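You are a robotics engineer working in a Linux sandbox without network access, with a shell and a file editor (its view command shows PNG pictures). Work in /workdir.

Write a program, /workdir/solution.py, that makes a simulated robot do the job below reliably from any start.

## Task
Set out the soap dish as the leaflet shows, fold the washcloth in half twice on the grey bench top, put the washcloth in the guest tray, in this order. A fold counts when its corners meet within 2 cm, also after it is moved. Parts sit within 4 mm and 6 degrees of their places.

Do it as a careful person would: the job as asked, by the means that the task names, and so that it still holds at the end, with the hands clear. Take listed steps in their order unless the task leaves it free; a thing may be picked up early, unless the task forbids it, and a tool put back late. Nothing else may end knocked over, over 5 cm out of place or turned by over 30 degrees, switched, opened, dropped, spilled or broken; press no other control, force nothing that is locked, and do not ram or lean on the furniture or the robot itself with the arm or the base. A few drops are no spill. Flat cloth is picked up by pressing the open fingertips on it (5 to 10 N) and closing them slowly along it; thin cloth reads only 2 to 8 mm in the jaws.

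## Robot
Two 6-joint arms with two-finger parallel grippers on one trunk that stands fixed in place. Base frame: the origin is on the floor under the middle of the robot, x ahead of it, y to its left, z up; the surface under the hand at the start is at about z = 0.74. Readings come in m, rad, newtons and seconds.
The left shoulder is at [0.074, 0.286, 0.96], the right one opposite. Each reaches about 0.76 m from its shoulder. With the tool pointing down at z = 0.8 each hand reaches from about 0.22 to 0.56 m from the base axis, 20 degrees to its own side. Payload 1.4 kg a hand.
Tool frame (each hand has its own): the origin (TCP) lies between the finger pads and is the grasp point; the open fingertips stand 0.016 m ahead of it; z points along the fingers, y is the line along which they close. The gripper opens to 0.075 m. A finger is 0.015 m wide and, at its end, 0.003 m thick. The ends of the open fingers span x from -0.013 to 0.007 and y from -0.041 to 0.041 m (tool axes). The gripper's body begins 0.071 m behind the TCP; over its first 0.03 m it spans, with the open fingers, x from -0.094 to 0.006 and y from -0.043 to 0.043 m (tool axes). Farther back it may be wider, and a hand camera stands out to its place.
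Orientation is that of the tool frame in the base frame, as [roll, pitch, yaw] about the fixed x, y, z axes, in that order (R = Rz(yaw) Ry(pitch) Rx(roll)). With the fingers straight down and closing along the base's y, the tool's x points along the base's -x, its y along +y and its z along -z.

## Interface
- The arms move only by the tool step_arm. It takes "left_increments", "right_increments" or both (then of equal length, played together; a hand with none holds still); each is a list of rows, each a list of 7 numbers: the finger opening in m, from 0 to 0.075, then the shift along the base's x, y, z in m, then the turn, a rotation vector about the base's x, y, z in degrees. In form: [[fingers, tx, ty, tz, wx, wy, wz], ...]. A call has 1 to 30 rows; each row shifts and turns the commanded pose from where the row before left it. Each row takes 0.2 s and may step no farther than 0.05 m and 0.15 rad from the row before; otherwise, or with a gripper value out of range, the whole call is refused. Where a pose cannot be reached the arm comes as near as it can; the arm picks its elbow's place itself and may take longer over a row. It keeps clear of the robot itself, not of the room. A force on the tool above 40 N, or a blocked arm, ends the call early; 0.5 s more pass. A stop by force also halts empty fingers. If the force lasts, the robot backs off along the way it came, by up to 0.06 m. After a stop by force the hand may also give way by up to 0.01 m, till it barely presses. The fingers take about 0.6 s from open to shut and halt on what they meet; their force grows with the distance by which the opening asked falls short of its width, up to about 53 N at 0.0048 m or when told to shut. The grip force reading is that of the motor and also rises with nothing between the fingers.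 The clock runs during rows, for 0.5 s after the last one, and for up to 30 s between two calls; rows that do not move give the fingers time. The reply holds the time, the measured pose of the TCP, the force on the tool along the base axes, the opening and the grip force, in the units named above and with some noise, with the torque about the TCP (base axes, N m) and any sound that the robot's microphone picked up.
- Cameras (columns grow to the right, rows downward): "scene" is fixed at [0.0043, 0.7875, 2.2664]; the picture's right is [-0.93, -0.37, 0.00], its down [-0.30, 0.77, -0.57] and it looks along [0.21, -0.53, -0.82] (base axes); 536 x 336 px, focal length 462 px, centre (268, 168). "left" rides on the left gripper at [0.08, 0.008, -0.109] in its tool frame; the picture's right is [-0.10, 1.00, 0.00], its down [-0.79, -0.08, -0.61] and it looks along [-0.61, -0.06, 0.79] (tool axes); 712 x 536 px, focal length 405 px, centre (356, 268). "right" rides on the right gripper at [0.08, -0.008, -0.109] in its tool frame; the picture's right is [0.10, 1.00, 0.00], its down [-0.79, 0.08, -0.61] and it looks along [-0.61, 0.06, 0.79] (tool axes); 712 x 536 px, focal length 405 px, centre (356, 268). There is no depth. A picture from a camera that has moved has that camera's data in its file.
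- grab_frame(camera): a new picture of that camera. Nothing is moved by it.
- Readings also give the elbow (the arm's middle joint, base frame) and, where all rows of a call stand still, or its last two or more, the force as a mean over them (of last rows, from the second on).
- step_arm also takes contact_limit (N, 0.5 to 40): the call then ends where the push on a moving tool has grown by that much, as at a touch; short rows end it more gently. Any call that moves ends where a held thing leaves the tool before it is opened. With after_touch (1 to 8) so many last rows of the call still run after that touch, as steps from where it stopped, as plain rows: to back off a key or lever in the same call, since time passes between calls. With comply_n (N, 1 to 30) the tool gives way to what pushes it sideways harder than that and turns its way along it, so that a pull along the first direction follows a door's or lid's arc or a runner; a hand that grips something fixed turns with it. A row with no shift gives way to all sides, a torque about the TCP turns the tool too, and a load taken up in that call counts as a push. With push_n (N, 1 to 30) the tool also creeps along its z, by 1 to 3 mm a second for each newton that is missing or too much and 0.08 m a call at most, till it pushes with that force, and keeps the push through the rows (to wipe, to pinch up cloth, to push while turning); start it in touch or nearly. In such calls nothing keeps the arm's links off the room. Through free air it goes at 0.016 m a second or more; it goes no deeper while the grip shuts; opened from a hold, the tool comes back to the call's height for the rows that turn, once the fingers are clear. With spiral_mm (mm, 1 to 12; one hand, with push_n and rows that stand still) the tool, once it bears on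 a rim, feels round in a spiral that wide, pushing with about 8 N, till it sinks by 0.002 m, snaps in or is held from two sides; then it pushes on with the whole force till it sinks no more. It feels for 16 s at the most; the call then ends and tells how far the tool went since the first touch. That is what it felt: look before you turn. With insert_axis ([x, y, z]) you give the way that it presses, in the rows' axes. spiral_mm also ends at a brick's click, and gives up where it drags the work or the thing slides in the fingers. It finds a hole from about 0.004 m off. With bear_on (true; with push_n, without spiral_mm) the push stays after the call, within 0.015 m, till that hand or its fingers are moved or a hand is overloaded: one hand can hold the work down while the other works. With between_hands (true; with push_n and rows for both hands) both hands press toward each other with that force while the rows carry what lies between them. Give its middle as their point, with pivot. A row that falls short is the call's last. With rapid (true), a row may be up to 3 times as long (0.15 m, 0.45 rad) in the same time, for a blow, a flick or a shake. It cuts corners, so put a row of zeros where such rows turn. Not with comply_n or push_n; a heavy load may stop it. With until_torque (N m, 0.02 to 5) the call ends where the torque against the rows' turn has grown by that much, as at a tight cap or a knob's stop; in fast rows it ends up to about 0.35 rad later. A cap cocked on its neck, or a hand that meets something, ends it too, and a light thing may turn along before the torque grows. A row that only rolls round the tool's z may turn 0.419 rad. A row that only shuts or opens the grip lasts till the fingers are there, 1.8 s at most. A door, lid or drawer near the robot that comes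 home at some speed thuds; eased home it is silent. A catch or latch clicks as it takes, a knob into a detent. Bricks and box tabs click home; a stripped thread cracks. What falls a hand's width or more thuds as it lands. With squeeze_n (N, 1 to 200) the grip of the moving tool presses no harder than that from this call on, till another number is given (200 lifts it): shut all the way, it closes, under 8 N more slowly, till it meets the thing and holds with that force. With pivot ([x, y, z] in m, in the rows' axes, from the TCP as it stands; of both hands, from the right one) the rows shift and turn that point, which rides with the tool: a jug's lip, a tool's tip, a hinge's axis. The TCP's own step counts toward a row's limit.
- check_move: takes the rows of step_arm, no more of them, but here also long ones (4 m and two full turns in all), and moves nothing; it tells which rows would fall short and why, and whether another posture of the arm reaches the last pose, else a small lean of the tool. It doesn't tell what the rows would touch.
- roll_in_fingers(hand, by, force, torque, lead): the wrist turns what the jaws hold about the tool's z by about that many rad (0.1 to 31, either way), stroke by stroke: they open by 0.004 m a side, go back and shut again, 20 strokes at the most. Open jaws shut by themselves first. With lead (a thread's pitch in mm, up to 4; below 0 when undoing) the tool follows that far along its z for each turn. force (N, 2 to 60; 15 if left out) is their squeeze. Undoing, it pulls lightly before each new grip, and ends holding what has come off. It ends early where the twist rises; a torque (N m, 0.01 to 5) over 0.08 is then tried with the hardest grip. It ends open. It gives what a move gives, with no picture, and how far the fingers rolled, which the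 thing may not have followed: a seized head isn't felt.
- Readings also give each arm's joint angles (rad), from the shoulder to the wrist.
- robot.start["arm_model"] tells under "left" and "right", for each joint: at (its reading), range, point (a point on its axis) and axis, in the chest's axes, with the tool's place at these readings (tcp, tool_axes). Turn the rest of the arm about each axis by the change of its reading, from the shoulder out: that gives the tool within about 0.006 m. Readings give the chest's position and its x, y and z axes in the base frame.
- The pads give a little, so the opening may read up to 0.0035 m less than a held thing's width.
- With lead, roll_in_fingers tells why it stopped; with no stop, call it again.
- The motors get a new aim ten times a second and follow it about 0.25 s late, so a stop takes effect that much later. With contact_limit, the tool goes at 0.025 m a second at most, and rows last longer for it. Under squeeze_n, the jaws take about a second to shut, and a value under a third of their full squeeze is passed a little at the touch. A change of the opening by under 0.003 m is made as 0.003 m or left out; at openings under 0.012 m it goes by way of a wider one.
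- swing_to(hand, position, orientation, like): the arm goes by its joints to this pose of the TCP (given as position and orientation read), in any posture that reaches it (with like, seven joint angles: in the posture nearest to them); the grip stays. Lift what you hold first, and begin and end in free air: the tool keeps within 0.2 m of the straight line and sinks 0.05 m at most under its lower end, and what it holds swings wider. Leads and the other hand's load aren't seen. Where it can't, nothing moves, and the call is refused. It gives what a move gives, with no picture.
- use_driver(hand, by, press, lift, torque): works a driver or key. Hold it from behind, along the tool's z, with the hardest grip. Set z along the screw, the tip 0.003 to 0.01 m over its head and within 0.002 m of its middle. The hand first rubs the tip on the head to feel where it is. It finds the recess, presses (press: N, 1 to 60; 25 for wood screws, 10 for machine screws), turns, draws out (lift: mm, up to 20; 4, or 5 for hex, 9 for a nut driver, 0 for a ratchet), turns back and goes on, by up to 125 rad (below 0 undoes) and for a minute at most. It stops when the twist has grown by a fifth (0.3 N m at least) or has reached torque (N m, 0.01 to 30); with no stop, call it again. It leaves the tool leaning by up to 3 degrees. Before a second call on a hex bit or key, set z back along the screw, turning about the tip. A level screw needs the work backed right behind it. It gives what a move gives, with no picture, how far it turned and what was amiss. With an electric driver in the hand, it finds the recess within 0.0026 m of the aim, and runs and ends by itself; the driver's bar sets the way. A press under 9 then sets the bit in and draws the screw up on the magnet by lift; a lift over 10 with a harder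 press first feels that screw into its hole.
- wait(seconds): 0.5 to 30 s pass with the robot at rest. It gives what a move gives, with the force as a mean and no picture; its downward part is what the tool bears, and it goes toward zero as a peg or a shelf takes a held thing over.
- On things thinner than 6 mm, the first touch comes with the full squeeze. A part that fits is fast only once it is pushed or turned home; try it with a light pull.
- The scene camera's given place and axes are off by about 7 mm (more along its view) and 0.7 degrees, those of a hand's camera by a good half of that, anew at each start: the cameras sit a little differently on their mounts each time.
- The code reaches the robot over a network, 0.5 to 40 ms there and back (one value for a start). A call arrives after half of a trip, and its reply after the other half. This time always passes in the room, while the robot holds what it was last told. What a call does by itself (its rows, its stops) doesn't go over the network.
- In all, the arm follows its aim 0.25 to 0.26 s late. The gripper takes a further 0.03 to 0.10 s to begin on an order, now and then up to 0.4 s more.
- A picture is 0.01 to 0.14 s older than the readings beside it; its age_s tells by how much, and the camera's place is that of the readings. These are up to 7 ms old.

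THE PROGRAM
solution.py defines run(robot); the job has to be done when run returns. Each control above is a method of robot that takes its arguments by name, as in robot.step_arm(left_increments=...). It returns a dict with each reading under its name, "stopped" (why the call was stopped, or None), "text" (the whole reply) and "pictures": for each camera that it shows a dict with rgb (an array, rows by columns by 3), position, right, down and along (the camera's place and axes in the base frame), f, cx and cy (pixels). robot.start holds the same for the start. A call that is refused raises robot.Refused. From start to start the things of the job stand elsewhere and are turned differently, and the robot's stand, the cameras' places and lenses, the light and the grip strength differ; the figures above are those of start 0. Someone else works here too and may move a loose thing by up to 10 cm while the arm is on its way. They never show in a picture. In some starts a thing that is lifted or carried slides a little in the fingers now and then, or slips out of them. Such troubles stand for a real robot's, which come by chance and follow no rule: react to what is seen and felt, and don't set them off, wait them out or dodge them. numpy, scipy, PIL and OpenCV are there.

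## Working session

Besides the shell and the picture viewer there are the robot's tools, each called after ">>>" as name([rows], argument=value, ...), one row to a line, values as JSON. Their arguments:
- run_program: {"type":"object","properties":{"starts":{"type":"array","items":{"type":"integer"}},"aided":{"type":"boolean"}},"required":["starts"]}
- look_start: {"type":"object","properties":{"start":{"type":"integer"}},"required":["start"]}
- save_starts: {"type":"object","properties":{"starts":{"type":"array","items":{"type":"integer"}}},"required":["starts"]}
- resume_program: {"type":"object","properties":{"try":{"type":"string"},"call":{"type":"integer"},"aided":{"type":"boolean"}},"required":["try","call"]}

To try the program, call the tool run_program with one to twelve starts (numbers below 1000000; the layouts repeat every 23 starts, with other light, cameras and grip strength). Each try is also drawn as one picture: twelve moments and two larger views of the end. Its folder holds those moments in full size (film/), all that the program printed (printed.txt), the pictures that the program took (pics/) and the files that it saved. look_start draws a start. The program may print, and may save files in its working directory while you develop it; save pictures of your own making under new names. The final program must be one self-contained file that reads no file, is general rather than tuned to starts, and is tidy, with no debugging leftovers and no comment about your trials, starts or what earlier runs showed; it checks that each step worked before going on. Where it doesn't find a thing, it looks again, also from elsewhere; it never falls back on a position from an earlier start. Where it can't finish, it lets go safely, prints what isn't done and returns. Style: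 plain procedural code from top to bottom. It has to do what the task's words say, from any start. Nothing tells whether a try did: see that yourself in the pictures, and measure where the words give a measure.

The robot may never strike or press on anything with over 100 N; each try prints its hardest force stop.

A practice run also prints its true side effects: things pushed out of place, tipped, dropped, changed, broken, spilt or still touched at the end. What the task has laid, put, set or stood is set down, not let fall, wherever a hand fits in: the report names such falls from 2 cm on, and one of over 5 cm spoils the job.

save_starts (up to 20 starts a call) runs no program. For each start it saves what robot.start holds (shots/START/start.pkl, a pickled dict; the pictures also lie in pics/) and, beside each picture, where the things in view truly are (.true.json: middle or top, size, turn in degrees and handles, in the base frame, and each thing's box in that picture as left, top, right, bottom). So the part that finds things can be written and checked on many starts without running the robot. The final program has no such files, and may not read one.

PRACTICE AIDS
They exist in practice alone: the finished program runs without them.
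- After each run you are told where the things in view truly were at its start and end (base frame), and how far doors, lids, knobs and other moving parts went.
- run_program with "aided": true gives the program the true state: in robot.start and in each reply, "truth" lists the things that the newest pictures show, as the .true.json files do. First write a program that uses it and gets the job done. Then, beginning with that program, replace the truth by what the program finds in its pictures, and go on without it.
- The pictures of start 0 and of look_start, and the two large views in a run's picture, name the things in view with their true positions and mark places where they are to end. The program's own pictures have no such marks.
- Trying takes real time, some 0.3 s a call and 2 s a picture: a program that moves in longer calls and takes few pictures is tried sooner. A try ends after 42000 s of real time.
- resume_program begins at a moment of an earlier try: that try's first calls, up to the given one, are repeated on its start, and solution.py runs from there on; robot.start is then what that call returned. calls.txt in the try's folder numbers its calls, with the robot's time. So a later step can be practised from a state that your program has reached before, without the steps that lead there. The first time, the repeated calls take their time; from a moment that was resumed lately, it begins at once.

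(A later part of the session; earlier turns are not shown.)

```bash
cd /workdir; ls; wc -l src/*.py dev/*.py
```

```text
dev
pics
runs
shots
solution.py
src
start0
view
   402 src/10_arm.py
   469 src/20_see.py
   175 src/30_survey.py
   453 src/40_parts.py
   414 src/50_cloth.py
     9 dev/build.py
    11 dev/c1.py
    18 dev/c2.py
    19 dev/c3.py
    16 dev/c4.py
    26 dev/c5.py
    11 dev/c6.py
    15 dev/c7.py
    15 dev/cal1.py
    22 dev/cal2.py
    35 dev/cal3.py
    18 dev/cal4.py
    53 dev/cal5.py
    70 dev/cl.py
    67 dev/ctl.py
    20 dev/e1.py
    23 dev/e10.py
    10 dev/e11.py
    16 dev/e2.py
    17 dev/e3.py
    29 dev/e4.py
    61 dev/e5.py
    74 dev/e6.py
    22 dev/e7.py
    30 dev/e8.py
    22 dev/e9.py
     5 dev/ed.py
    67 dev/exp_head.py
    53 dev/fake.py
    36 dev/fing.py
    91 dev/hooks.py
     7 dev/hv.py
    42 dev/kin.py
    45 dev/lib.py
    17 dev/mont.py
    11 dev/pick.py
    25 dev/t1.py
    15 dev/t10.py
    25 dev/t11.py
    27 dev/t12.py
    22 dev/t13.py
    20 dev/t14.py
    19 dev/t15.py
    18 dev/t16.py
    22 dev/t17.py
    13 dev/t18.py
    26 dev/t19.py
    41 dev/t2.py
    19 dev/t20.py
    24 dev/t21.py
    36 dev/t22.py
    15 dev/t23.py
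    16 dev/t3.py
    31 dev/t4.py
    14 dev/t5.py
    13 dev/t6.py
    19 dev/t7.py
    14 dev/t8.py
     7 dev/t9.py
    84 dev/vis.py
    39 dev/x11.py
    83 dev/x7.py
    67 dev/x9.py
  3770 total
```

```bash
cd /workdir; cat src/50_cloth.py
```

```text
# ------------------------------------------------------------------ seeing the cloth

SIDE = 0.272    # of the cloth when it lies flat
FINE = 0.001    # cell of its outline


def cloth_outline(views, middle, level=0.002, span=0.3):
    """The outline of the green patch near middle that all the views agree on: points 1 mm apart,
    anticlockwise, and for each whether it is the cloth's own edge and not that of a view."""
    grid = grid_over(middle[:2] - span, middle[:2] + span, FINE)
    green, seen = np.ones(grid.shape[:2], bool), np.zeros(grid.shape[:2], bool)
    for view in views:
        view = view | {"blind": ndimage.maximum_filter(view["blind"], 15)}
        tone, shown = from_above(view, cv2.blur(shade(view, GREEN), (3, 3)), BENCH_Z + level, grid)
        green &= (tone > 0.27) | (shown == 0)
        seen |= shown > 0
    mask = cv2.morphologyEx((green & seen).astype(np.uint8), cv2.MORPH_CLOSE, np.ones((3, 3)))
    _, labels, stats, centres = cv2.connectedComponentsWithStats(cv2.morphologyEx(mask, cv2.MORPH_OPEN, np.ones((3, 3))))
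    pieces = (stats[:, cv2.CC_STAT_AREA] > 800) & (np.linalg.norm(centres * FINE - span, axis=1) < 0.2)
    mask = (pieces[labels] & (labels > 0)).astype(np.uint8)
    if not mask.any():
        return None
    mask |= cv2.fillConvexPoly(0 * mask, cv2.convexHull(cv2.findNonZero(mask)), 1) & ~seen
    contour = max(cv2.findContours(mask, cv2.RETR_EXTERNAL, cv2.CHAIN_APPROX_NONE)[0], key=cv2.contourArea)
    if cv2.contourArea(contour) * FINE ** 2 < 0.004:
        return None
    columns, rows = contour[::-1 if cv2.contourArea(contour, True) > 0 else 1, 0].T
    points = ndimage.gaussian_filter1d(grid[rows, columns], 1.0, axis=0, mode="wrap")
    along = np.cumsum(np.linalg.norm(points - np.roll(points, 1, 0), axis=1))
    even = np.searchsorted(along, np.arange(0, along[-1], FINE))
    sure = ndimage.minimum_filter(seen, 7, mode="constant")[rows, columns]
    return {"points": points[even], "sure": sure[even], "middle": np.r_[(points.min(0) + points.max(0)) / 2, BENCH_Z]}


def sharp_corners(outline):
    """The outline's sharp corners: place, heading into the cloth, and how unlike a square's corner each is."""
    points = outline["points"] @ [1, 1j]
    legs = {count: (np.roll(points, -count) - points, np.roll(points, count) - points) for count in (12, 32)}
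    near, far = (np.angle(behind / (ahead + 1e-9)) % (2 * np.pi) for ahead, behind in legs.values())
    sharp = (near + far == ndimage.minimum_filter1d(near + far, 41, mode="wrap")) & (np.maximum(near, far) < 135 * DEG)
    sharp &= ndimage.minimum_filter1d(outline["sure"], 25, mode="wrap") & (bench_margin(outline["points"]) > -0.005)
    return [{"place": np.r_[outline["points"][i], BENCH_Z], "inwards": np.angle(legs[32][0][i]) + far[i] / 2,
             "cost": (max(near[i] - 95 * DEG, 0) / (15 * DEG)) ** 2 + ((far[i] - 90 * DEG) / (25 * DEG)) ** 2}
            for i in np.flatnonzero(sharp)]


def box_of(outline, yaw=0.0):
    """The four straight sides that follow an outline, as a box whose x axis is near yaw: its pose, size and
    corners (near right, far right, far left, near left), and how far the outline strays from it."""
    points = outline["points"]
    angle = cv2.minAreaRect((points * 1000).astype(np.float32))[2] * DEG
    axes = yaw_matrix(yaw + wrap(angle - yaw, np.pi / 2))[:2, :2]
    local = points @ axes
    low, high = local.min(0), local.max(0)
    lines = {}
    for axis in (0, 1):
        inner = outline["sure"] & (abs(local[:, 1 - axis] - (low + high)[1 - axis] / 2) < 0.42 * (high - low)[1 - axis])
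        for end, edge in ((-1, low[axis]), (1, high[axis])):
            side = local[inner & (abs(local[:, axis] - edge) < 0.25 * (high - low)[axis])]
            lines[axis, end] = np.polyfit(side[:, 1 - axis], side[:, axis], 1) if len(side) > 30 else (0.0, edge)
    corners = []
    for sx, sy in ((-1, -1), (1, -1), (1, 1), (-1, 1)):
        (a, b), (c, d) = lines[0, sx], lines[1, sy]
        corners.append(axes @ np.linalg.solve([[1, -a], [-c, 1]], [b, d]))
    corners = np.c_[corners, np.full(4, BENCH_Z)]
    along, across = np.array([[-1, 1, 1, -1], [-1, -1, 1, 1]]) @ corners / 2
    both = unit(along) + unit(np.cross(across, UP))
    strays = [abs(cv2.pointPolygonTest(corners[:, :2].astype(np.float32), point, True))
              for point in points[outline["sure"]].tolist()]
    return {"pose": (corners.mean(0), yaw_matrix(np.arctan2(both[1], both[0]))), "corners": corners,
            "size": np.linalg.norm([along, across], axis=1), "stray": max(strays, default=1.0),
            "gaps": np.linalg.norm(points - corners[:, None, :2], axis=2).min(1)}


def look_at_cloth(middle, distance=0.42, level=0.002, above=5 * DEG):
    """The cloth's outline in pictures from both hands, with the fingers shut and out of the way."""
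    for _ in range(3):
        views = []
        for hand in HANDS:
            ARM[hand]["grip"] = 0.0
            views.append(go_look(hand, np.r_[middle[:2], BENCH_Z], distance, lean=-25 * DEG, above=above))
        outline = cloth_outline([view for view in views if view], middle, level)
        if not outline or np.linalg.norm((outline["middle"] - middle)[:2]) < 0.06:
            break
        middle = outline["middle"]
    return outline


def find_cloth():
    """Looks for the cloth where the fixed camera shows it, and then all over the bench."""
    for hand in HANDS:
        park(hand)
    middle = work_place(SIDE / 2)
    rough = cloth_outline([look("scene")], middle, span=0.36)
    for place in ([rough["middle"]] if rough else []) + [middle, middle - 0.15 * Y, middle + 0.15 * Y]:
        outline = look_at_cloth(place)
        if outline:
            return outline
    return None


def work_place(half_width):
    """The middle of the free part of the bench that both hands reach, for a cloth of this half width."""
    position, axes = THINGS["tray"]
    tray_edge = position[1] + abs(axes[1, :2]) @ SHAPES["tray"]["size"][:2] / 2
    y = min(max(0.02, tray_edge + half_width + 0.04), BENCH["left"] - half_width - 0.03)
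    return np.array([max(BENCH["front"] + 0.17, 0.39), y, BENCH_Z])


def fold_place(half_width):
    """Where the middle of a fold is laid down, with the rest of the cloth beyond it."""
    return np.array([max(BENCH["front"] + 0.05, 0.315), work_place(half_width)[1], BENCH_Z])


# ------------------------------------------------------------------ handling the cloth

TRY = {}


def pinch_pose(hand, point, yaw, least=10 * DEG):
    """The fingertips' pose for a pinch at this point, leaning as little as the reach allows; or None."""
    for lean in np.arange(least, 33 * DEG, 2 * DEG):
        pose = point, tool_axes(yaw, lean)
        if in_reach(hand, [pose, raised(pose, 0.06)], 0.06):
            return pose
    return None


def glide(stops, step=0.02, **options):
    """Takes the fingertips through these poses without a halt, tipping the tools where the reach needs it."""
    last, paths = {hand: hand_pose(hand) for hand in stops[0]}, {hand: [] for hand in stops[0]}
    for stop in stops:
        count = 1 + int(max(apart(last[hand], pose, 0.18) for hand, pose in stop.items()) / step)
        for hand, pose in stop.items():
            paths[hand] += [lifted_joints(hand, between(last[hand], pose, (i + 1) / count)) for i in range(count)]
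        last = stop
    return follow(paths, **options)


def shifted(poses, shift):
    return {hand: (pose[0] + shift, pose[1]) for hand, pose in poses.items()}


def tipped(pose, way, tilt):
    """The pose with the fingers tipped so that they point along way."""
    return pose[0], turn(np.cross(way, UP) * tilt) @ pose[1]


def holds_cloth(hands):
    return all(ARM[hand]["width"] > 0.001 for hand in hands)


def hover_over(hand, pose, opening, level=0.002, height=0.06):
    """Goes over a place where the cloth is to be pinched, and gives its outline as seen from there."""
    ARM[hand]["grip"] = opening
    travel(hand, raised(pose, height), 0.84)
    return cloth_outline([still_look(hand)], pose[0], level)


def poise(poses):
    """Brings the fingertips to these poses with care that both stand equally high."""
    move(poses, 0.012)
    for slack in (0.0015, 0.0015, 0.0018, 0.0022, 0.003):
        off = {hand: joints_for(hand, [pose])[0] for hand, pose in poses.items() if apart(hand_pose(hand), pose, 0.12) > slack}
        if off:
            follow(off)


def shut_slowly(hands):
    widths = {hand: min(ARM[hand]["width"], ARM[hand]["grip"]) for hand in hands}
    steps = np.arange(1, 3 + max(max(widths.values()) - 0.012, 0) // 0.004) * 0.004
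    return send({hand: still_rows(list(np.where(width - steps > 0.0119, width - steps, 0.0)) + [0.0, 0.0])
                 for hand, width in widths.items()}, squeeze_n=200)


def pinch(poses, thickness=0.003, force=7):
    """Presses the open fingertips on the cloth and closes them slowly along it."""
    poise(shifted(poses, (thickness + 0.007) * UP))
    dbg("over", pinch_log(poses))
    move(shifted(poses, (thickness - 0.002) * UP), 0.005, touching=True)
    for _ in range(3):
        press(poses, force)
        dbg("pressed", pinch_log(poses))
        if shut_slowly(poses):
            break
    dbg("closed", pinch_log(poses))
    for hand in poses:
        ARM[hand]["grip"] = 0.0
    return holds_cloth(poses)


def release(hands, opening=0.03):
    """Opens the fingers on cloth that lies on something, and draws them back clear of it."""
    for hand in hands:
        ARM[hand]["grip"] = opening
    for _ in range(2):
        if send({hand: still_rows([opening] * 3) for hand in hands}):
            break
    poses = {hand: hand_pose(hand) for hand in hands}
    glide([{hand: (pose[0] + 0.06 * UP - 0.07 * pose[1][:, 2] * [1, 1, 0], pose[1]) for hand, pose in poses.items()}], 0.014)


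def drape(ends, way, path):
    """Lays down cloth that hangs from the hands, so that it trails behind them. They go along way to the
    poses ends; path tells how far before and how high over these they pass."""
    stops = [shifted(ends, height * UP - before * way) for before, height in path]
    glide(stops[:1], rest=3)
    dbg("hanging", cloth_log("hanging"), [ps(hand_pose(hand)) for hand in ends])
    glide(stops[1:], 0.015)
    dbg("draped", pinch_log(stops[-1]), cloth_log("draped"))
    held = holds_cloth(ends)
    release(ends)
    return held


def path_onto_bench(length, thickness):
    """A path for drape that drags the lower edge a good way, so that no corner stays tucked under."""
    return [(length + 0.085, length + 0.022), (length + 0.06, length - 0.008), (length, length - 0.032),
            (0.04, 0.04), (0.0, 0.008 + thickness)]


# ------------------------------------------------------------------ spreading the cloth

def corner_grip(hand, corner, way):
    """How to pinch a corner so that it lies untwisted once the hands have drawn the cloth along way:
    the cost, the pose of the pinch and the hand's last heading; None if out of reach."""
    last = np.angle(-way[0] + (-1j if hand == "left" else 1j))
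    for cost, twist in enumerate((TRY[hand] + np.array([0, 20, -20, 45, -45, 70, -70, 90, -90])) * DEG):
        inset = 0.022 + 0.003 * abs(np.sin(2 * twist)) - 0.003 * np.sin(twist) ** 2
        point = corner["place"] + inset * heading(corner["inwards"] - 10 * DEG * np.sin(2 * twist))
        pose = pinch_pose(hand, point, corner["inwards"] + twist, 10 * DEG if point[0] > 0.27 else 4 * DEG)
        if pose and abs(wrap(last + twist)) < 100 * DEG:
            return corner["cost"] + 0.3 * cost, pose, wrap(last + twist)
    return None


def choose_corners(outline, tried):
    """The two corners of the outline that most likely are the ends of one of the cloth's edges."""
    corners, plans = sharp_corners(outline), []
    for left in corners:
        for right in corners:
            edge = left["place"] - right["place"]
            if not 0.16 < np.linalg.norm(edge) < SIDE + 0.02 or unit(edge)[1] < 0.4:
                continue
            way = X * np.sign(np.cross(edge, outline["points"].mean(0) @ np.eye(2, 3) - right["place"])[2])
            grips = corner_grip("left", left, way), corner_grip("right", right, way)
            repeats = sum(np.linalg.norm([left["place"] - a, right["place"] - b]) < 0.03 for a, b in tried)
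            if all(grips):
                cost = grips[0][0] + grips[1][0] - np.linalg.norm(edge) / 0.02 - 6 * unit(edge)[1] + repeats
                plans.append((cost, {"left": left, "right": right}, way))
    dbg("corners", [(c["place"][:2].round(3).tolist(), round(c["inwards"] / DEG), round(float(c["cost"]), 1)) for c in corners])
    dbg("pairs", [(round(float(p[0]), 1), p[1]["left"]["place"][:2].round(3).tolist(), p[1]["right"]["place"][:2].round(3).tolist(), p[2][0]) for p in plans])
    return min(plans, key=lambda plan: plan[0])[1:] if plans else None


def grip_from_close(hand, corner, way):
    """Goes over a corner and chooses the pinch anew from what shows there."""
    outline = hover_over(hand, corner_grip(hand, corner, way)[1], 0.03)
    near = [c for c in (sharp_corners(outline) if outline else []) if np.linalg.norm(c["place"] - corner["place"]) < 0.025]
    dbg("corner", hand, corner, near)
    return near and corner_grip(hand, min(near, key=lambda c: c["cost"]), way)


def spread(corners, way):
    """Lifts the cloth by two corners, stretches their edge and draws it down flat onto the bench."""
    yaws, missing = {}, HANDS
    park("right")
    for _ in range(3):
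        grips = {hand: grip_from_close(hand, corners[hand], way) for hand in missing}
        if not all(grips.values()):
            break
        yaws |= {hand: grip[2] for hand, grip in grips.items()}
        poses = {hand: grip[1] for hand, grip in grips.items()}
        pinch(poses)
        glide([shifted(poses, 0.025 * UP)], 0.01)
        missing = [hand for hand in HANDS if not holds_cloth([hand])]
        if not missing:
            break
    if missing:
        return release(HANDS)
    middle = work_place(SIDE / 2)

    def stretched(x, z, half, share):
        return {hand: (np.array([x, middle[1] + side * half, z]), tool_axes(share * yaws[hand], 10 * DEG))
                for hand, side in zip(HANDS, (1, -1))}

    glide([{hand: raised(hand_pose(hand), 0.08) for hand in HANDS}, stretched(0.37, 1.04, 0.11, 0.4)])
    glide([stretched(0.37, 1.04, 0.12, 0.8)], 0.012)
    dbg("stretched", hand_pose("left")[0] - hand_pose("right")[0])
    drape(stretched(middle[0] + 0.12 * way[0], BENCH_Z, 0.12, 0.8), way,
          [(0.27, 0.29), (0.245, 0.235), (0.115, 0.085), (0.0, 0.012)])


# ------------------------------------------------------------------ folding the cloth

def box_near(outline, box):
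    """The box as a closer look shows it, if it still lies there."""
    seen = outline and box_of(outline, yaw_of(box["pose"][1]))
    dbg("box near", bx(seen))
    return seen if seen and np.linalg.norm(seen["pose"][0] - box["pose"][0]) < 0.03 else None


def box_from(hand, box, level):
    """The box as one hand sees it in a close picture that shows all of it."""
    middle, ARM[hand]["grip"] = box["pose"][0], 0.0
    swing = yaw_of(box["pose"][1]) - bearing(hand, middle)
    view = go_look(hand, middle, 0.14 + 0.6 * box["size"].max(), swing, -12 * DEG, above=16 * DEG)
    return view and box_near(cloth_outline([view], middle, level), box)


def side_grip(hand, box):
    """The pose for a pinch at the middle of the box's left or right side."""
    side = 1 if hand == "left" else -1
    axes = box["pose"][1]
    point = box["corners"][[2, 3] if hand == "left" else [0, 1]].mean(0) + axes @ [TRY["offset1"], -side * 0.02, 0]
    return pinch_pose(hand, point, yaw_of(axes) - side * np.pi / 2, 12 * DEG)


def pinch_sides(box, opening):
    poses = {}
    for hand in HANDS:
        pose = side_grip(hand, box)
        seen = pose and box_near(hover_over(hand, pose, opening), box)
        poses[hand] = seen and side_grip(hand, seen)
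        if not poses[hand]:
            return None
    dbg("fold 1 at", [ps(p) for p in poses.values()])
    if pinch(poses):
        dbg("pinched", cloth_log("pinched"), look("left") and look("right") and "")
        return poses
    return release(HANDS)


def fold_first(box):
    """Pinches the flat cloth at the middle of both sides, lifts it till the halves hang together, and lays it down."""
    poses = pinch_sides(box, TRY["opening1"])
    if not poses:
        return False
    length = SIDE / 2 - TRY["opening1"] / 2 + 0.003
    glide([shifted(poses, (length + 0.025) * UP)])
    half = np.linalg.norm(poses["left"][0] - poses["right"][0]) / 2 + 0.001
    middle = fold_place(SIDE / 2)
    ends = {hand: tipped((middle + side * half * Y, tool_axes(-side * np.pi / 2, 12 * DEG)), X, TRY["tilt1"] * DEG)
            for hand, side in zip(HANDS, (1, -1))}
    return drape(ends, -X, path_onto_bench(length, 0.006))


def fold_second(box):
    """Pinches the strip at its middle, lifts it till the halves hang together, and lays it down."""
    end = fold_place(SIDE / 4)
    hand = nearest_hand(box["pose"][0] + 0.02 * Y)
    seen = box_from(hand, box, 0.006)
    if not seen:
        return False
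    middle, axes = seen["pose"]
    side = 1 if hand == "left" else -1
    pose = pinch_pose(hand, middle + axes @ [-0.002, -side * TRY["offset2"], 0], yaw_of(axes))
    if not pose:
        return False
    box_near(hover_over(hand, pose, TRY["opening2"], 0.006), box)
    dbg("fold 2 at", hand, ps(pose))
    if not pinch({hand: pose}, 0.006):
        release([hand])
        return False
    dbg("pinched", cloth_log("pinched"), look(hand) and "")
    length = SIDE / 2 - TRY["opening2"] / 2 + 0.003
    glide([{hand: raised(pose, length + 0.03)}])
    last = tipped((end, yaw_matrix(-side * np.pi / 2) @ axes.T @ pose[1]), X, TRY["tilt2"] * DEG)
    return drape({hand: last}, -X, path_onto_bench(length, 0.011))


# ------------------------------------------------------------------ carrying the cloth

def take_folded(box):
    """Pinches the folded cloth at the middle of its near side, where the second fold is."""
    seen = box_from("right", box, 0.010)
    if not seen:
        return False
    inwards, (tilt, inset, opening) = seen["pose"][1][:, 0], TRY["take"]
    point = seen["corners"][[0, 3]].mean(0) + inset * inwards + opening / 2 * np.sin(tilt * DEG) * UP
    pose = tipped((point, tool_axes(yaw_of(seen["pose"][1]) + np.pi / 2, 10 * DEG)), inwards, tilt * DEG)
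    ARM["right"]["grip"] = opening
    travel("right", (point - 0.05 * pose[1][:, 2] + 0.02 * UP, pose[1]), 0.84)
    dbg("carry at", ps(pose), still_look("right") and "")
    if not pinch({"right": pose}, 0.010 if tilt < 20 else 0.002, 7 if tilt < 20 else 1.5):
        release(["right"])
        return False
    dbg("pinched", cloth_log("pinched"), look("right") and "")
    glide([{"right": (point + 0.03 * inwards + 0.08 * UP, pose[1])},
           {"right": (point + 0.06 * inwards + 0.15 * UP, tool_axes(np.pi / 2, 10 * DEG))}])
    return holds_cloth(["right"])


def well_ends(tray):
    """Where the hand ends when it draws the cloth across the tray's compartment, and which way it goes."""
    well = compose(tray, flat_pose(0, WELL_Y, TRAY_FLOOR, 0))
    easiest = bearing("right", well[0]) + 22 * DEG
    yaw = easiest + wrap(yaw_of(well[1]) + np.pi / 2 - easiest, np.pi)
    way = heading(yaw + np.pi / 2)
    return {"right": tipped((well[0] + 0.052 * way, tool_axes(yaw, 10 * DEG)), -way, TRY["tilt3"] * DEG)}, way


def lay_in_tray(length=0.12):
    """Draws the hanging cloth over the tray's wall, which bends its lower edge back, and down into the compartment."""
    ends, way = well_ends(THINGS["tray"])
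    glide([shifted(ends, (length + 0.07) * UP - 0.07 * way)], 0.025)
    found = measure(still_look("right"), "tray", THINGS["tray"], 0.12)
    if found:
        note_tray(found["pose"])
        ends, way = well_ends(found["pose"])
    glide([shifted(ends, (length + 0.05) * UP - 0.17 * way)])
    return drape(ends, way, [(0.172, length + 0.004), (0.115, length - 0.01), (0.065, 0.07), (0.03, 0.04), (0.0, 0.018)])
```

```bash
cd /workdir; cat src/10_arm.py
```

```text
"""Sets out the soap dish, folds the washcloth in half twice and lays it in the guest tray.

The arms' readings are some degrees off, so both arms are first calibrated on pictures of the
tray. Every thing is then measured again from close by before it is taken or set down, and each
step is checked in a new picture. Lengths are in m, angles in rad, places in the base frame.
"""
import cv2
import numpy as np
from scipy import ndimage
from scipy.optimize import least_squares
from scipy.spatial.transform import Rotation

HANDS = ("left", "right")
OTHER = {"left": "right", "right": "left"}
BENCH_Z = 0.74
UP = np.array([0.0, 0.0, 1.0])
DEG = np.pi / 180

ROBOT = {}    # the link to the robot and its last reply
ARM = {}      # by hand: model, calibration and state of the command
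THINGS = {}   # by name: where the thing was last measured
MARKS = {}    # by name: the things that haven't been moved since, as landmarks
SIGHTS = []   # measurements of landmarks, for the calibration
BENCH = {}    # the bench top's front and left edges


# ------------------------------------------------------------------ geometry

def turn(vector):
    return cv2.Rodrigues(np.asarray(vector, float))[0]


def turn_of(matrix):
    return Rotation.from_matrix(matrix).as_rotvec()


def yaw_matrix(yaw):
    return turn([0, 0, yaw])


def yaw_of(matrix):
    return np.arctan2(matrix[1, 0], matrix[0, 0])


def wrap(angle, period=2 * np.pi):
    return (angle + period / 2) % period - period / 2


def unit(vector):
    return vector / (np.linalg.norm(vector, axis=-1, keepdims=True) + 1e-12)


def heading(yaw):
    return np.array([np.cos(yaw), np.sin(yaw), 0.0])


def compose(a, b):
    """Poses are pairs of a position and a rotation matrix."""
    return a[0] + a[1] @ b[0], a[1] @ b[1]


def inverse(a):
    return -a[1].T @ a[0], a[1].T


def flat_pose(x, y, z, yaw):
    return np.array([x, y, z], float), yaw_matrix(yaw)


def apart(a, b, lever=0.06):
    """The distance of two poses, with their turn counted at this lever."""
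    return np.linalg.norm(np.r_[a[0] - b[0], lever * turn_of(a[1] @ b[1].T)])


def raised(pose, height):
    return pose[0] + height * UP, pose[1]


# ------------------------------------------------------------------ the arms

JOINTS = [0, 1, 3, 4, 5, 6]
UPRIGHT = np.array([0, 0, 1, 1, 1, 0]) * np.pi / 2
DOWN = np.diag([-1.0, 1.0, -1.0])
TIP = np.array([-0.001, 0.0, 0.016])   # between the fingertips, in the tool frame
OPEN = 0.075
FRICTION = np.array([0.0055, 0.021, 0.016, 0.010, 0.009, 0.010])   # how far a joint trails
STIFFNESS = np.array([80.0, 80.0, 80.0, 10.0, 10.0, 10.0])         # of the joints, in N m/rad

# Spread of an arm's errors: joint zeros, shift and tilt of its base, shift and turn of its hand, sag.
ERROR_SPREAD = np.r_[np.array([1, 1.5, 1.5, 3, 3, 3]) * DEG, [0.008] * 3, [0.6 * DEG] * 2,
                     [0.003] * 3, [1.5 * DEG] * 3, [0.02] * 2]


def tool_axes(yaw, lean=0.0, side=0.0):
    """Fingers down and closing across the heading yaw; lean tips them towards that heading."""
    return yaw_matrix(yaw) @ turn([side, 0, 0]) @ turn([0, -lean, 0]) @ DOWN


def chain(hand, q):
    """The model's TCP pose at these joint angles, with a point and the axis of each joint."""
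    arm = ARM[hand]
    pose, points, axes = (np.zeros(3), np.eye(3)), [], []
    for point, axis, angle in zip(arm["point"], arm["axis"], q - arm["at"]):
        points.append(pose[0] + pose[1] @ point)
        axes.append(pose[1] @ axis)
        step = turn(axis * angle)
        pose = compose(pose, (point - step @ point, step))
    return compose(pose, arm["tcp"]), np.array(points), np.array(axes)


def model_joints(hand, positions, axes):
    """Joint angles that give these TCP poses in the model; a stretched arm where too far."""
    tcp, points, joint_axes = ARM[hand]["upright"]
    wrist = np.array([points[3, 0], points[3, 1], points[4, 2]])
    fore = points[3] - points[2]
    upper, lower = np.linalg.norm(points[2] - points[1]), np.linalg.norm(fore)
    w = positions + axes @ (DOWN.T @ (wrist - tcp[0])) - np.r_[points[0, :2], points[1, 2]]
    swing = np.arctan2(w[:, 1], w[:, 0])
    local = Rotation.from_rotvec(np.outer(-swing, UP)).as_matrix() @ axes @ DOWN.T
    pitch = np.arctan2(local[:, 0, 2], local[:, 2, 2])
    tilt = -np.arcsin(np.clip(local[:, 1, 2], -1, 1))
    roll = np.arctan2(local[:, 1, 0], local[:, 1, 1])
    drop = points[3, 2] - wrist[2]
    out = np.hypot(w[:, 0], w[:, 1]) - (points[1, 0] - points[0, 0]) + drop * np.sin(pitch)
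    high = w[:, 2] + drop * np.cos(pitch)
    bend = np.arccos(np.clip((out ** 2 + high ** 2 - upper ** 2 - lower ** 2) / (2 * upper * lower), -1, 1))
    shoulder = np.arctan2(out, high) - np.arctan2(lower * np.sin(bend), upper + lower * np.cos(bend))
    elbow = bend - np.arctan2(fore[0], fore[2])
    return UPRIGHT + np.c_[swing * np.sign(joint_axes[0, 2]), shoulder, elbow, pitch - shoulder - elbow,
                           tilt * np.sign(joint_axes[4, 0]), roll * np.sign(joint_axes[5, 2])]


def sag_levers(q):
    """Rough level distance of the wrist from the shoulder and from the elbow."""
    fore = 0.25 * np.sin(q[..., 1] + q[..., 2] - 0.24)
    return np.stack([0.26 * np.sin(q[..., 1]) + fore - 0.35, fore - 0.2], -1)


def error_frames(hand):
    error, shoulder = ARM[hand]["error"], ARM[hand]["upright"][1][1]
    tilt = turn([error[9], error[10], 0])
    return (shoulder - tilt @ shoulder + error[6:9], tilt), (TIP + error[11:14], turn(error[14:17]))


def tip_pose(hand, q, with_twists=False):
    """Calibrated pose of the fingertips; on request also its twist for each of the arm's errors."""
    error, levers = ARM[hand]["error"], sag_levers(q)
    base, mount = error_frames(hand)
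    tcp, points, axes = chain(hand, q + error[:6] + np.r_[0, error[17:] * levers, 0, 0, 0])
    pose = compose(compose(base, tcp), mount)
    if not with_twists:
        return pose
    joints = np.c_[np.cross(axes, pose[0] - base[0] - points @ base[1].T), axes]
    level, none = np.eye(3)[:2], np.zeros((3, 3))
    return pose, np.r_[joints, np.c_[np.eye(3), none], np.c_[np.cross(level, pose[0] - points[1]), level],
                       np.c_[pose[1].T, none], np.c_[none, pose[1].T], joints[1:3] * levers[:, None]].T


def joints_for(hand, poses):
    """Joint readings that put the fingertips at these poses, and how much room the joints have left."""
    error = ARM[hand]["error"]
    base, mount = (inverse(frame) for frame in error_frames(hand))
    positions, axes = np.array([p[0] for p in poses]), np.array([p[1] for p in poses])
    q = model_joints(hand, (positions + axes @ mount[0]) @ base[1].T + base[0], base[1] @ axes @ mount[1])
    q -= error[:6]
    q[:, 1:3] -= error[17:] * sag_levers(q)
    low, high = ARM[hand]["range"].T
    return np.clip(q, low, high), np.minimum(q - low, high - q).min(1)


def in_reach(hand, poses, room=0.03):
    return joints_for(hand, poses)[1].min() > room


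def hand_pose(hand):
    return tip_pose(hand, ARM[hand]["q"])


def read_tcp(reply, hand):
    return (np.array(reply[hand + "_position"]),
            Rotation.from_euler("xyz", reply[hand + "_orientation"]).as_matrix())


def take_reading(reply):
    ROBOT["reply"] = reply
    for hand in HANDS:
        arm, (position, axes) = ARM[hand], read_tcp(reply, hand)
        q = model_joints(hand, position[None], axes[None])[0]
        arm.update(lead=arm["lead"] + arm.get("q", q) - q, q=q, width=reply[hand + "_grip_width"])


def camera_pose(picture):
    axes = np.array([picture["right"], picture["down"], picture["along"]], float).T
    return np.array(picture["position"], float), Rotation.from_matrix(axes).as_matrix()


def set_up(robot):
    ROBOT["link"] = robot
    for store in (THINGS, MARKS, SIGHTS, BENCH):
        store.clear()
    start = robot.start
    chest = np.array(start["chest position"])
    for hand in HANDS:
        model = start["arm_model"][hand]
        limits = np.array(model["range"])[JOINTS] + np.outer(FRICTION + 0.012, [1, -1])
        limits[2, 0] = 0.55   # the elbow stays a little bent
        tips = compose(read_tcp(start, hand), (TIP, np.eye(3)))
        ARM[hand] = {
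            "at": np.array(model["at"])[JOINTS], "range": limits,
            "point": np.array(model["point"])[JOINTS] + chest, "axis": unit(np.array(model["axis"])[JOINTS]),
            "tcp": (np.array(model["tcp"]) + chest, Rotation.from_matrix(np.array(model["tool_axes"]).T).as_matrix()),
            "camera": compose(inverse(tips), camera_pose(start["pictures"][hand])),
            "error": np.zeros(len(ERROR_SPREAD)), "grip": OPEN}
        forget_lead(hand)
        ARM[hand]["upright"] = chain(hand, UPRIGHT)
    take_reading(start)


# ------------------------------------------------------------------ moving

def forget_lead(hand):
    """After a stop the command stands about at the reading, until the joints show how they trail it."""
    ARM[hand].update(lead=np.zeros(6), bias=np.zeros(6), unsure=np.ones(6, bool))


def send(rows, **options):
    """Plays rows for one or both hands and tells whether they ran in full."""
    count = len(next(iter(rows.values())))
    for first in range(0, count, 30):
        lists = {hand + "_increments": np.asarray(part[first:first + 30], float).tolist()
                 for hand, part in rows.items()}
        reply = ROBOT["link"].step_arm(**lists, **options)
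        take_reading(reply)
        if reply["stopped"] or "out of reach" in reply["text"]:
            for hand in rows:
                forget_lead(hand)
            return False
    return True


def still_rows(openings):
    return [[opening, 0, 0, 0, 0, 0, 0] for opening in openings]


def rows_along(hand, commands):
    """Rows that take the hand's command through these joint angles."""
    arm = ARM[hand]
    poses = [chain(hand, q)[0] for q in [arm["q"] + arm["lead"], *commands]]
    return np.array([np.r_[arm["grip"], b[0] - a[0], turn_of(b[1] @ a[1].T) / DEG] for a, b in zip(poses, poses[1:])])


def send_commands(commands, rest=1, **options):
    rows = {hand: rows_along(hand, path) for hand, path in commands.items()}
    sizes = np.max([np.maximum(np.linalg.norm(r[:, 1:4], axis=1) / 0.049, np.linalg.norm(r[:, 4:], axis=1) / 8.4)
                    for r in rows.values()], axis=0)
    pieces = sizes.astype(int) + 1
    for hand, part in rows.items():
        part[:, 1:] /= pieces[:, None]
        rows[hand] = list(np.repeat(part, pieces, axis=0)) + still_rows([ARM[hand]["grip"]] * rest)
    if not send(rows, **options):
        return False
    for hand, path in commands.items():
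        ARM[hand]["lead"] = path[-1] - ARM[hand]["q"]
    return True


def follow(paths, touching=False, push=0.0, rest=1, **options):
    """Takes the joints along these paths. Each command leads its joint by what friction holds back,
    and by as much more as presses the fingertips down with the force push."""
    commands, ways, biases, before = {}, {}, {}, {hand: ARM[hand]["q"] for hand in paths}
    for hand, path in paths.items():
        aim, lead, way = ARM[hand]["q"], ARM[hand]["lead"] - ARM[hand]["bias"], np.zeros(6)
        biases[hand] = -push * tip_pose(hand, path[-1], True)[1][2, :6] / STIFFNESS
        commands[hand] = []
        for q in path:
            moves = abs(q - aim) > 0.0015
            way = np.where(moves, np.sign(q - aim), way)
            pull = np.clip(way * lead, 0.85 * FRICTION, 2.5 * FRICTION) if len(path) == 1 else FRICTION
            lead = np.where(moves, way * pull, lead)
            aim = np.where(moves, q, aim)
            commands[hand].append(aim + lead + biases[hand])
        ways[hand] = way
    if not send_commands(commands, rest, **options):
        return False
    for hand in paths:
        arm = ARM[hand]
        arm["bias"] = biases[hand]
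        if not touching and not push:
            gone = abs(arm["q"] - before[hand]) * (ways[hand] != 0)
            trust = (gone > 0.004) * np.where(arm["unsure"], 1.0, np.where(gone > 0.1, 0.6, 0.2))
            arm["lead"] += trust * (ways[hand] * FRICTION - arm["lead"])
            arm["unsure"] &= trust == 0
    return True


def eased(count):
    """Fractions of a move that starts briskly and ends gently."""
    share = np.arange(1, count + 1) / count
    return np.sin(share * np.pi / 2) if count > 2 else share


def between(a, b, share):
    return a[0] + share * (b[0] - a[0]), turn(share * turn_of(b[1] @ a[1].T)) @ a[1]


def move(targets, step=0.025, within=None, **options):
    """Moves the fingertips in straight lines; with within, goes on until they are that near."""
    starts = {hand: hand_pose(hand) for hand in targets}
    count = 1 + int(max(max(np.linalg.norm(pose[0] - starts[hand][0]) / step,
                            np.linalg.norm(turn_of(pose[1] @ starts[hand][1].T)) / 0.1)
                        for hand, pose in targets.items()))
    done = follow({hand: joints_for(hand, [between(starts[hand], pose, s) for s in eased(count)])[0]
                   for hand, pose in targets.items()}, **options)
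    for hand, pose in targets.items() if within else ():
        settle(hand, pose, within)
    return done


def miss(hand, pose):
    return apart(hand_pose(hand), pose)


def nudge(hand, point, shift, yaw=0.0):
    """Shifts a point that rides with the hand by a little, and turns it. The wrist sticks least, so it does
    the work; the shoulder joins in only to change the height."""
    pose, twists = tip_pose(hand, ARM[hand]["q"], True)
    speeds = np.r_[twists[:3, :6] + np.cross(twists[3:, :6].T, point - pose[0]).T, twists[5:, :6]]
    aims, joints = ([0, 1, 2, 3], [1, 3, 4, 5]) if shift[2] else ([0, 1, 3], [3, 4, 5])
    q, (low, high) = ARM[hand]["q"].copy(), ARM[hand]["range"].T
    q[joints] += np.linalg.solve(speeds[np.ix_(aims, joints)], np.r_[shift, yaw][aims])
    if (q < low - 0.005).any() or (q > high + 0.005).any():
        q = joints_for(hand, [(pose[0] + shift, yaw_matrix(yaw) @ pose[1])])[0][0]
    return follow({hand: [np.clip(q, low, high)]})


def settle(hand, pose, within):
    """Makes up for what the fingertips still miss of a pose near by, till they are about this near to it."""
    for slack in within * np.array([1, 1, 1, 1.3, 1.7, 2.5]):
        now = hand_pose(hand)
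        shift, twist = pose[0] - now[0], turn_of(pose[1] @ now[1].T)
        if np.linalg.norm(shift) > 0.016 or np.linalg.norm(twist[:2]) > 25 * slack:
            follow({hand: joints_for(hand, [pose])[0]})
        elif np.linalg.norm([*shift, 0.04 * twist[2]]) > slack:
            nudge(hand, now[0], shift * [1, 1, abs(shift[2]) > 0.7 * slack], twist[2])
        else:
            break


def press(hands, force):
    """Lowers the fingertips onto what is just beneath them, and presses with this force."""
    for _ in range(5):
        before = {hand: hand_pose(hand) for hand in hands}
        follow({hand: joints_for(hand, [raised(before[hand], -0.001)])[0] for hand in hands}, push=force, rest=0)
        if all(before[hand][0][2] - hand_pose(hand)[0][2] < 0.0015 for hand in hands):
            break


def travel(hand, pose, height=0.0):
    """Goes to a pose by the joints; on the way the fingertips keep above height and both ends."""
    for _ in range(3):
        now, width = hand_pose(hand), ARM[hand]["width"]
        far = np.linalg.norm((pose[0] - now[0])[:2]) > 0.03 or np.linalg.norm(turn_of(pose[1] @ now[1].T)) > 0.4
        floor = max(min(now[0][2], pose[0][2]), height if far else 0.0)
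        stops = [ARM[hand]["q"]] + [lifted_joints(hand, end, floor) for end in (now, pose)]
        stops.append(joints_for(hand, [pose])[0][0])
        path = []
        for leg, (a, b) in enumerate(zip(stops, stops[1:])):
            size = np.max(abs(b - a) / [0.08, 0.08, 0.1, 0.12, 0.12, 0.13])
            for share in eased(int(size * 1.3) + 2) if size > 0.02 else ():
                q = a + share * (b - a)
                path.append(lifted_joints(hand, tip_pose(hand, q), floor) if leg == 1 else q)
        if not path or follow({hand: path}, rest=2):
            return True
        if ARM[hand]["grip"] == 0 and ARM[hand]["width"] < 0.7 * width:
            break   # what it held is gone
    return False


def lifted_joints(hand, pose, floor=0.0):
    """Joint angles for this pose, raised to floor if lower; the tool tips outwards to spare the arm."""
    position = np.r_[pose[0][:2], max(pose[0][2], floor)]
    outwards = unit(np.cross(position - ARM[hand]["point"][0], UP))
    tips = np.arange(0, 1.2, 0.01)
    q, room = joints_for(hand, [(position, turn(outwards * tip) @ pose[1]) for tip in tips])
    return q[np.argmin(tips + 20 * np.maximum(-room, 0) + np.maximum(0.85 - q[:, 2], 0))]


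def set_grip(hand, opening, rows=4, **options):
    ARM[hand]["grip"] = opening
    return any(send({hand: still_rows([opening] * rows)}, **options) for _ in range(3))


def back_off(hand, height=0.05):
    move({hand: tip_pose(hand, lifted_joints(hand, raised(hand_pose(hand), height)))}, 0.012)


def park(hand):
    """Takes the arm out to its own side, clear of the other one."""
    yaw = (0.35 if hand == "left" else -0.35)
    pose = np.r_[ARM[hand]["point"][0][:2], 0.98] + 0.22 * heading(yaw), tool_axes(yaw, 5 * DEG)
    if np.linalg.norm(hand_pose(hand)[0] - pose[0]) > 0.04:
        travel(hand, pose, 0.87)
```

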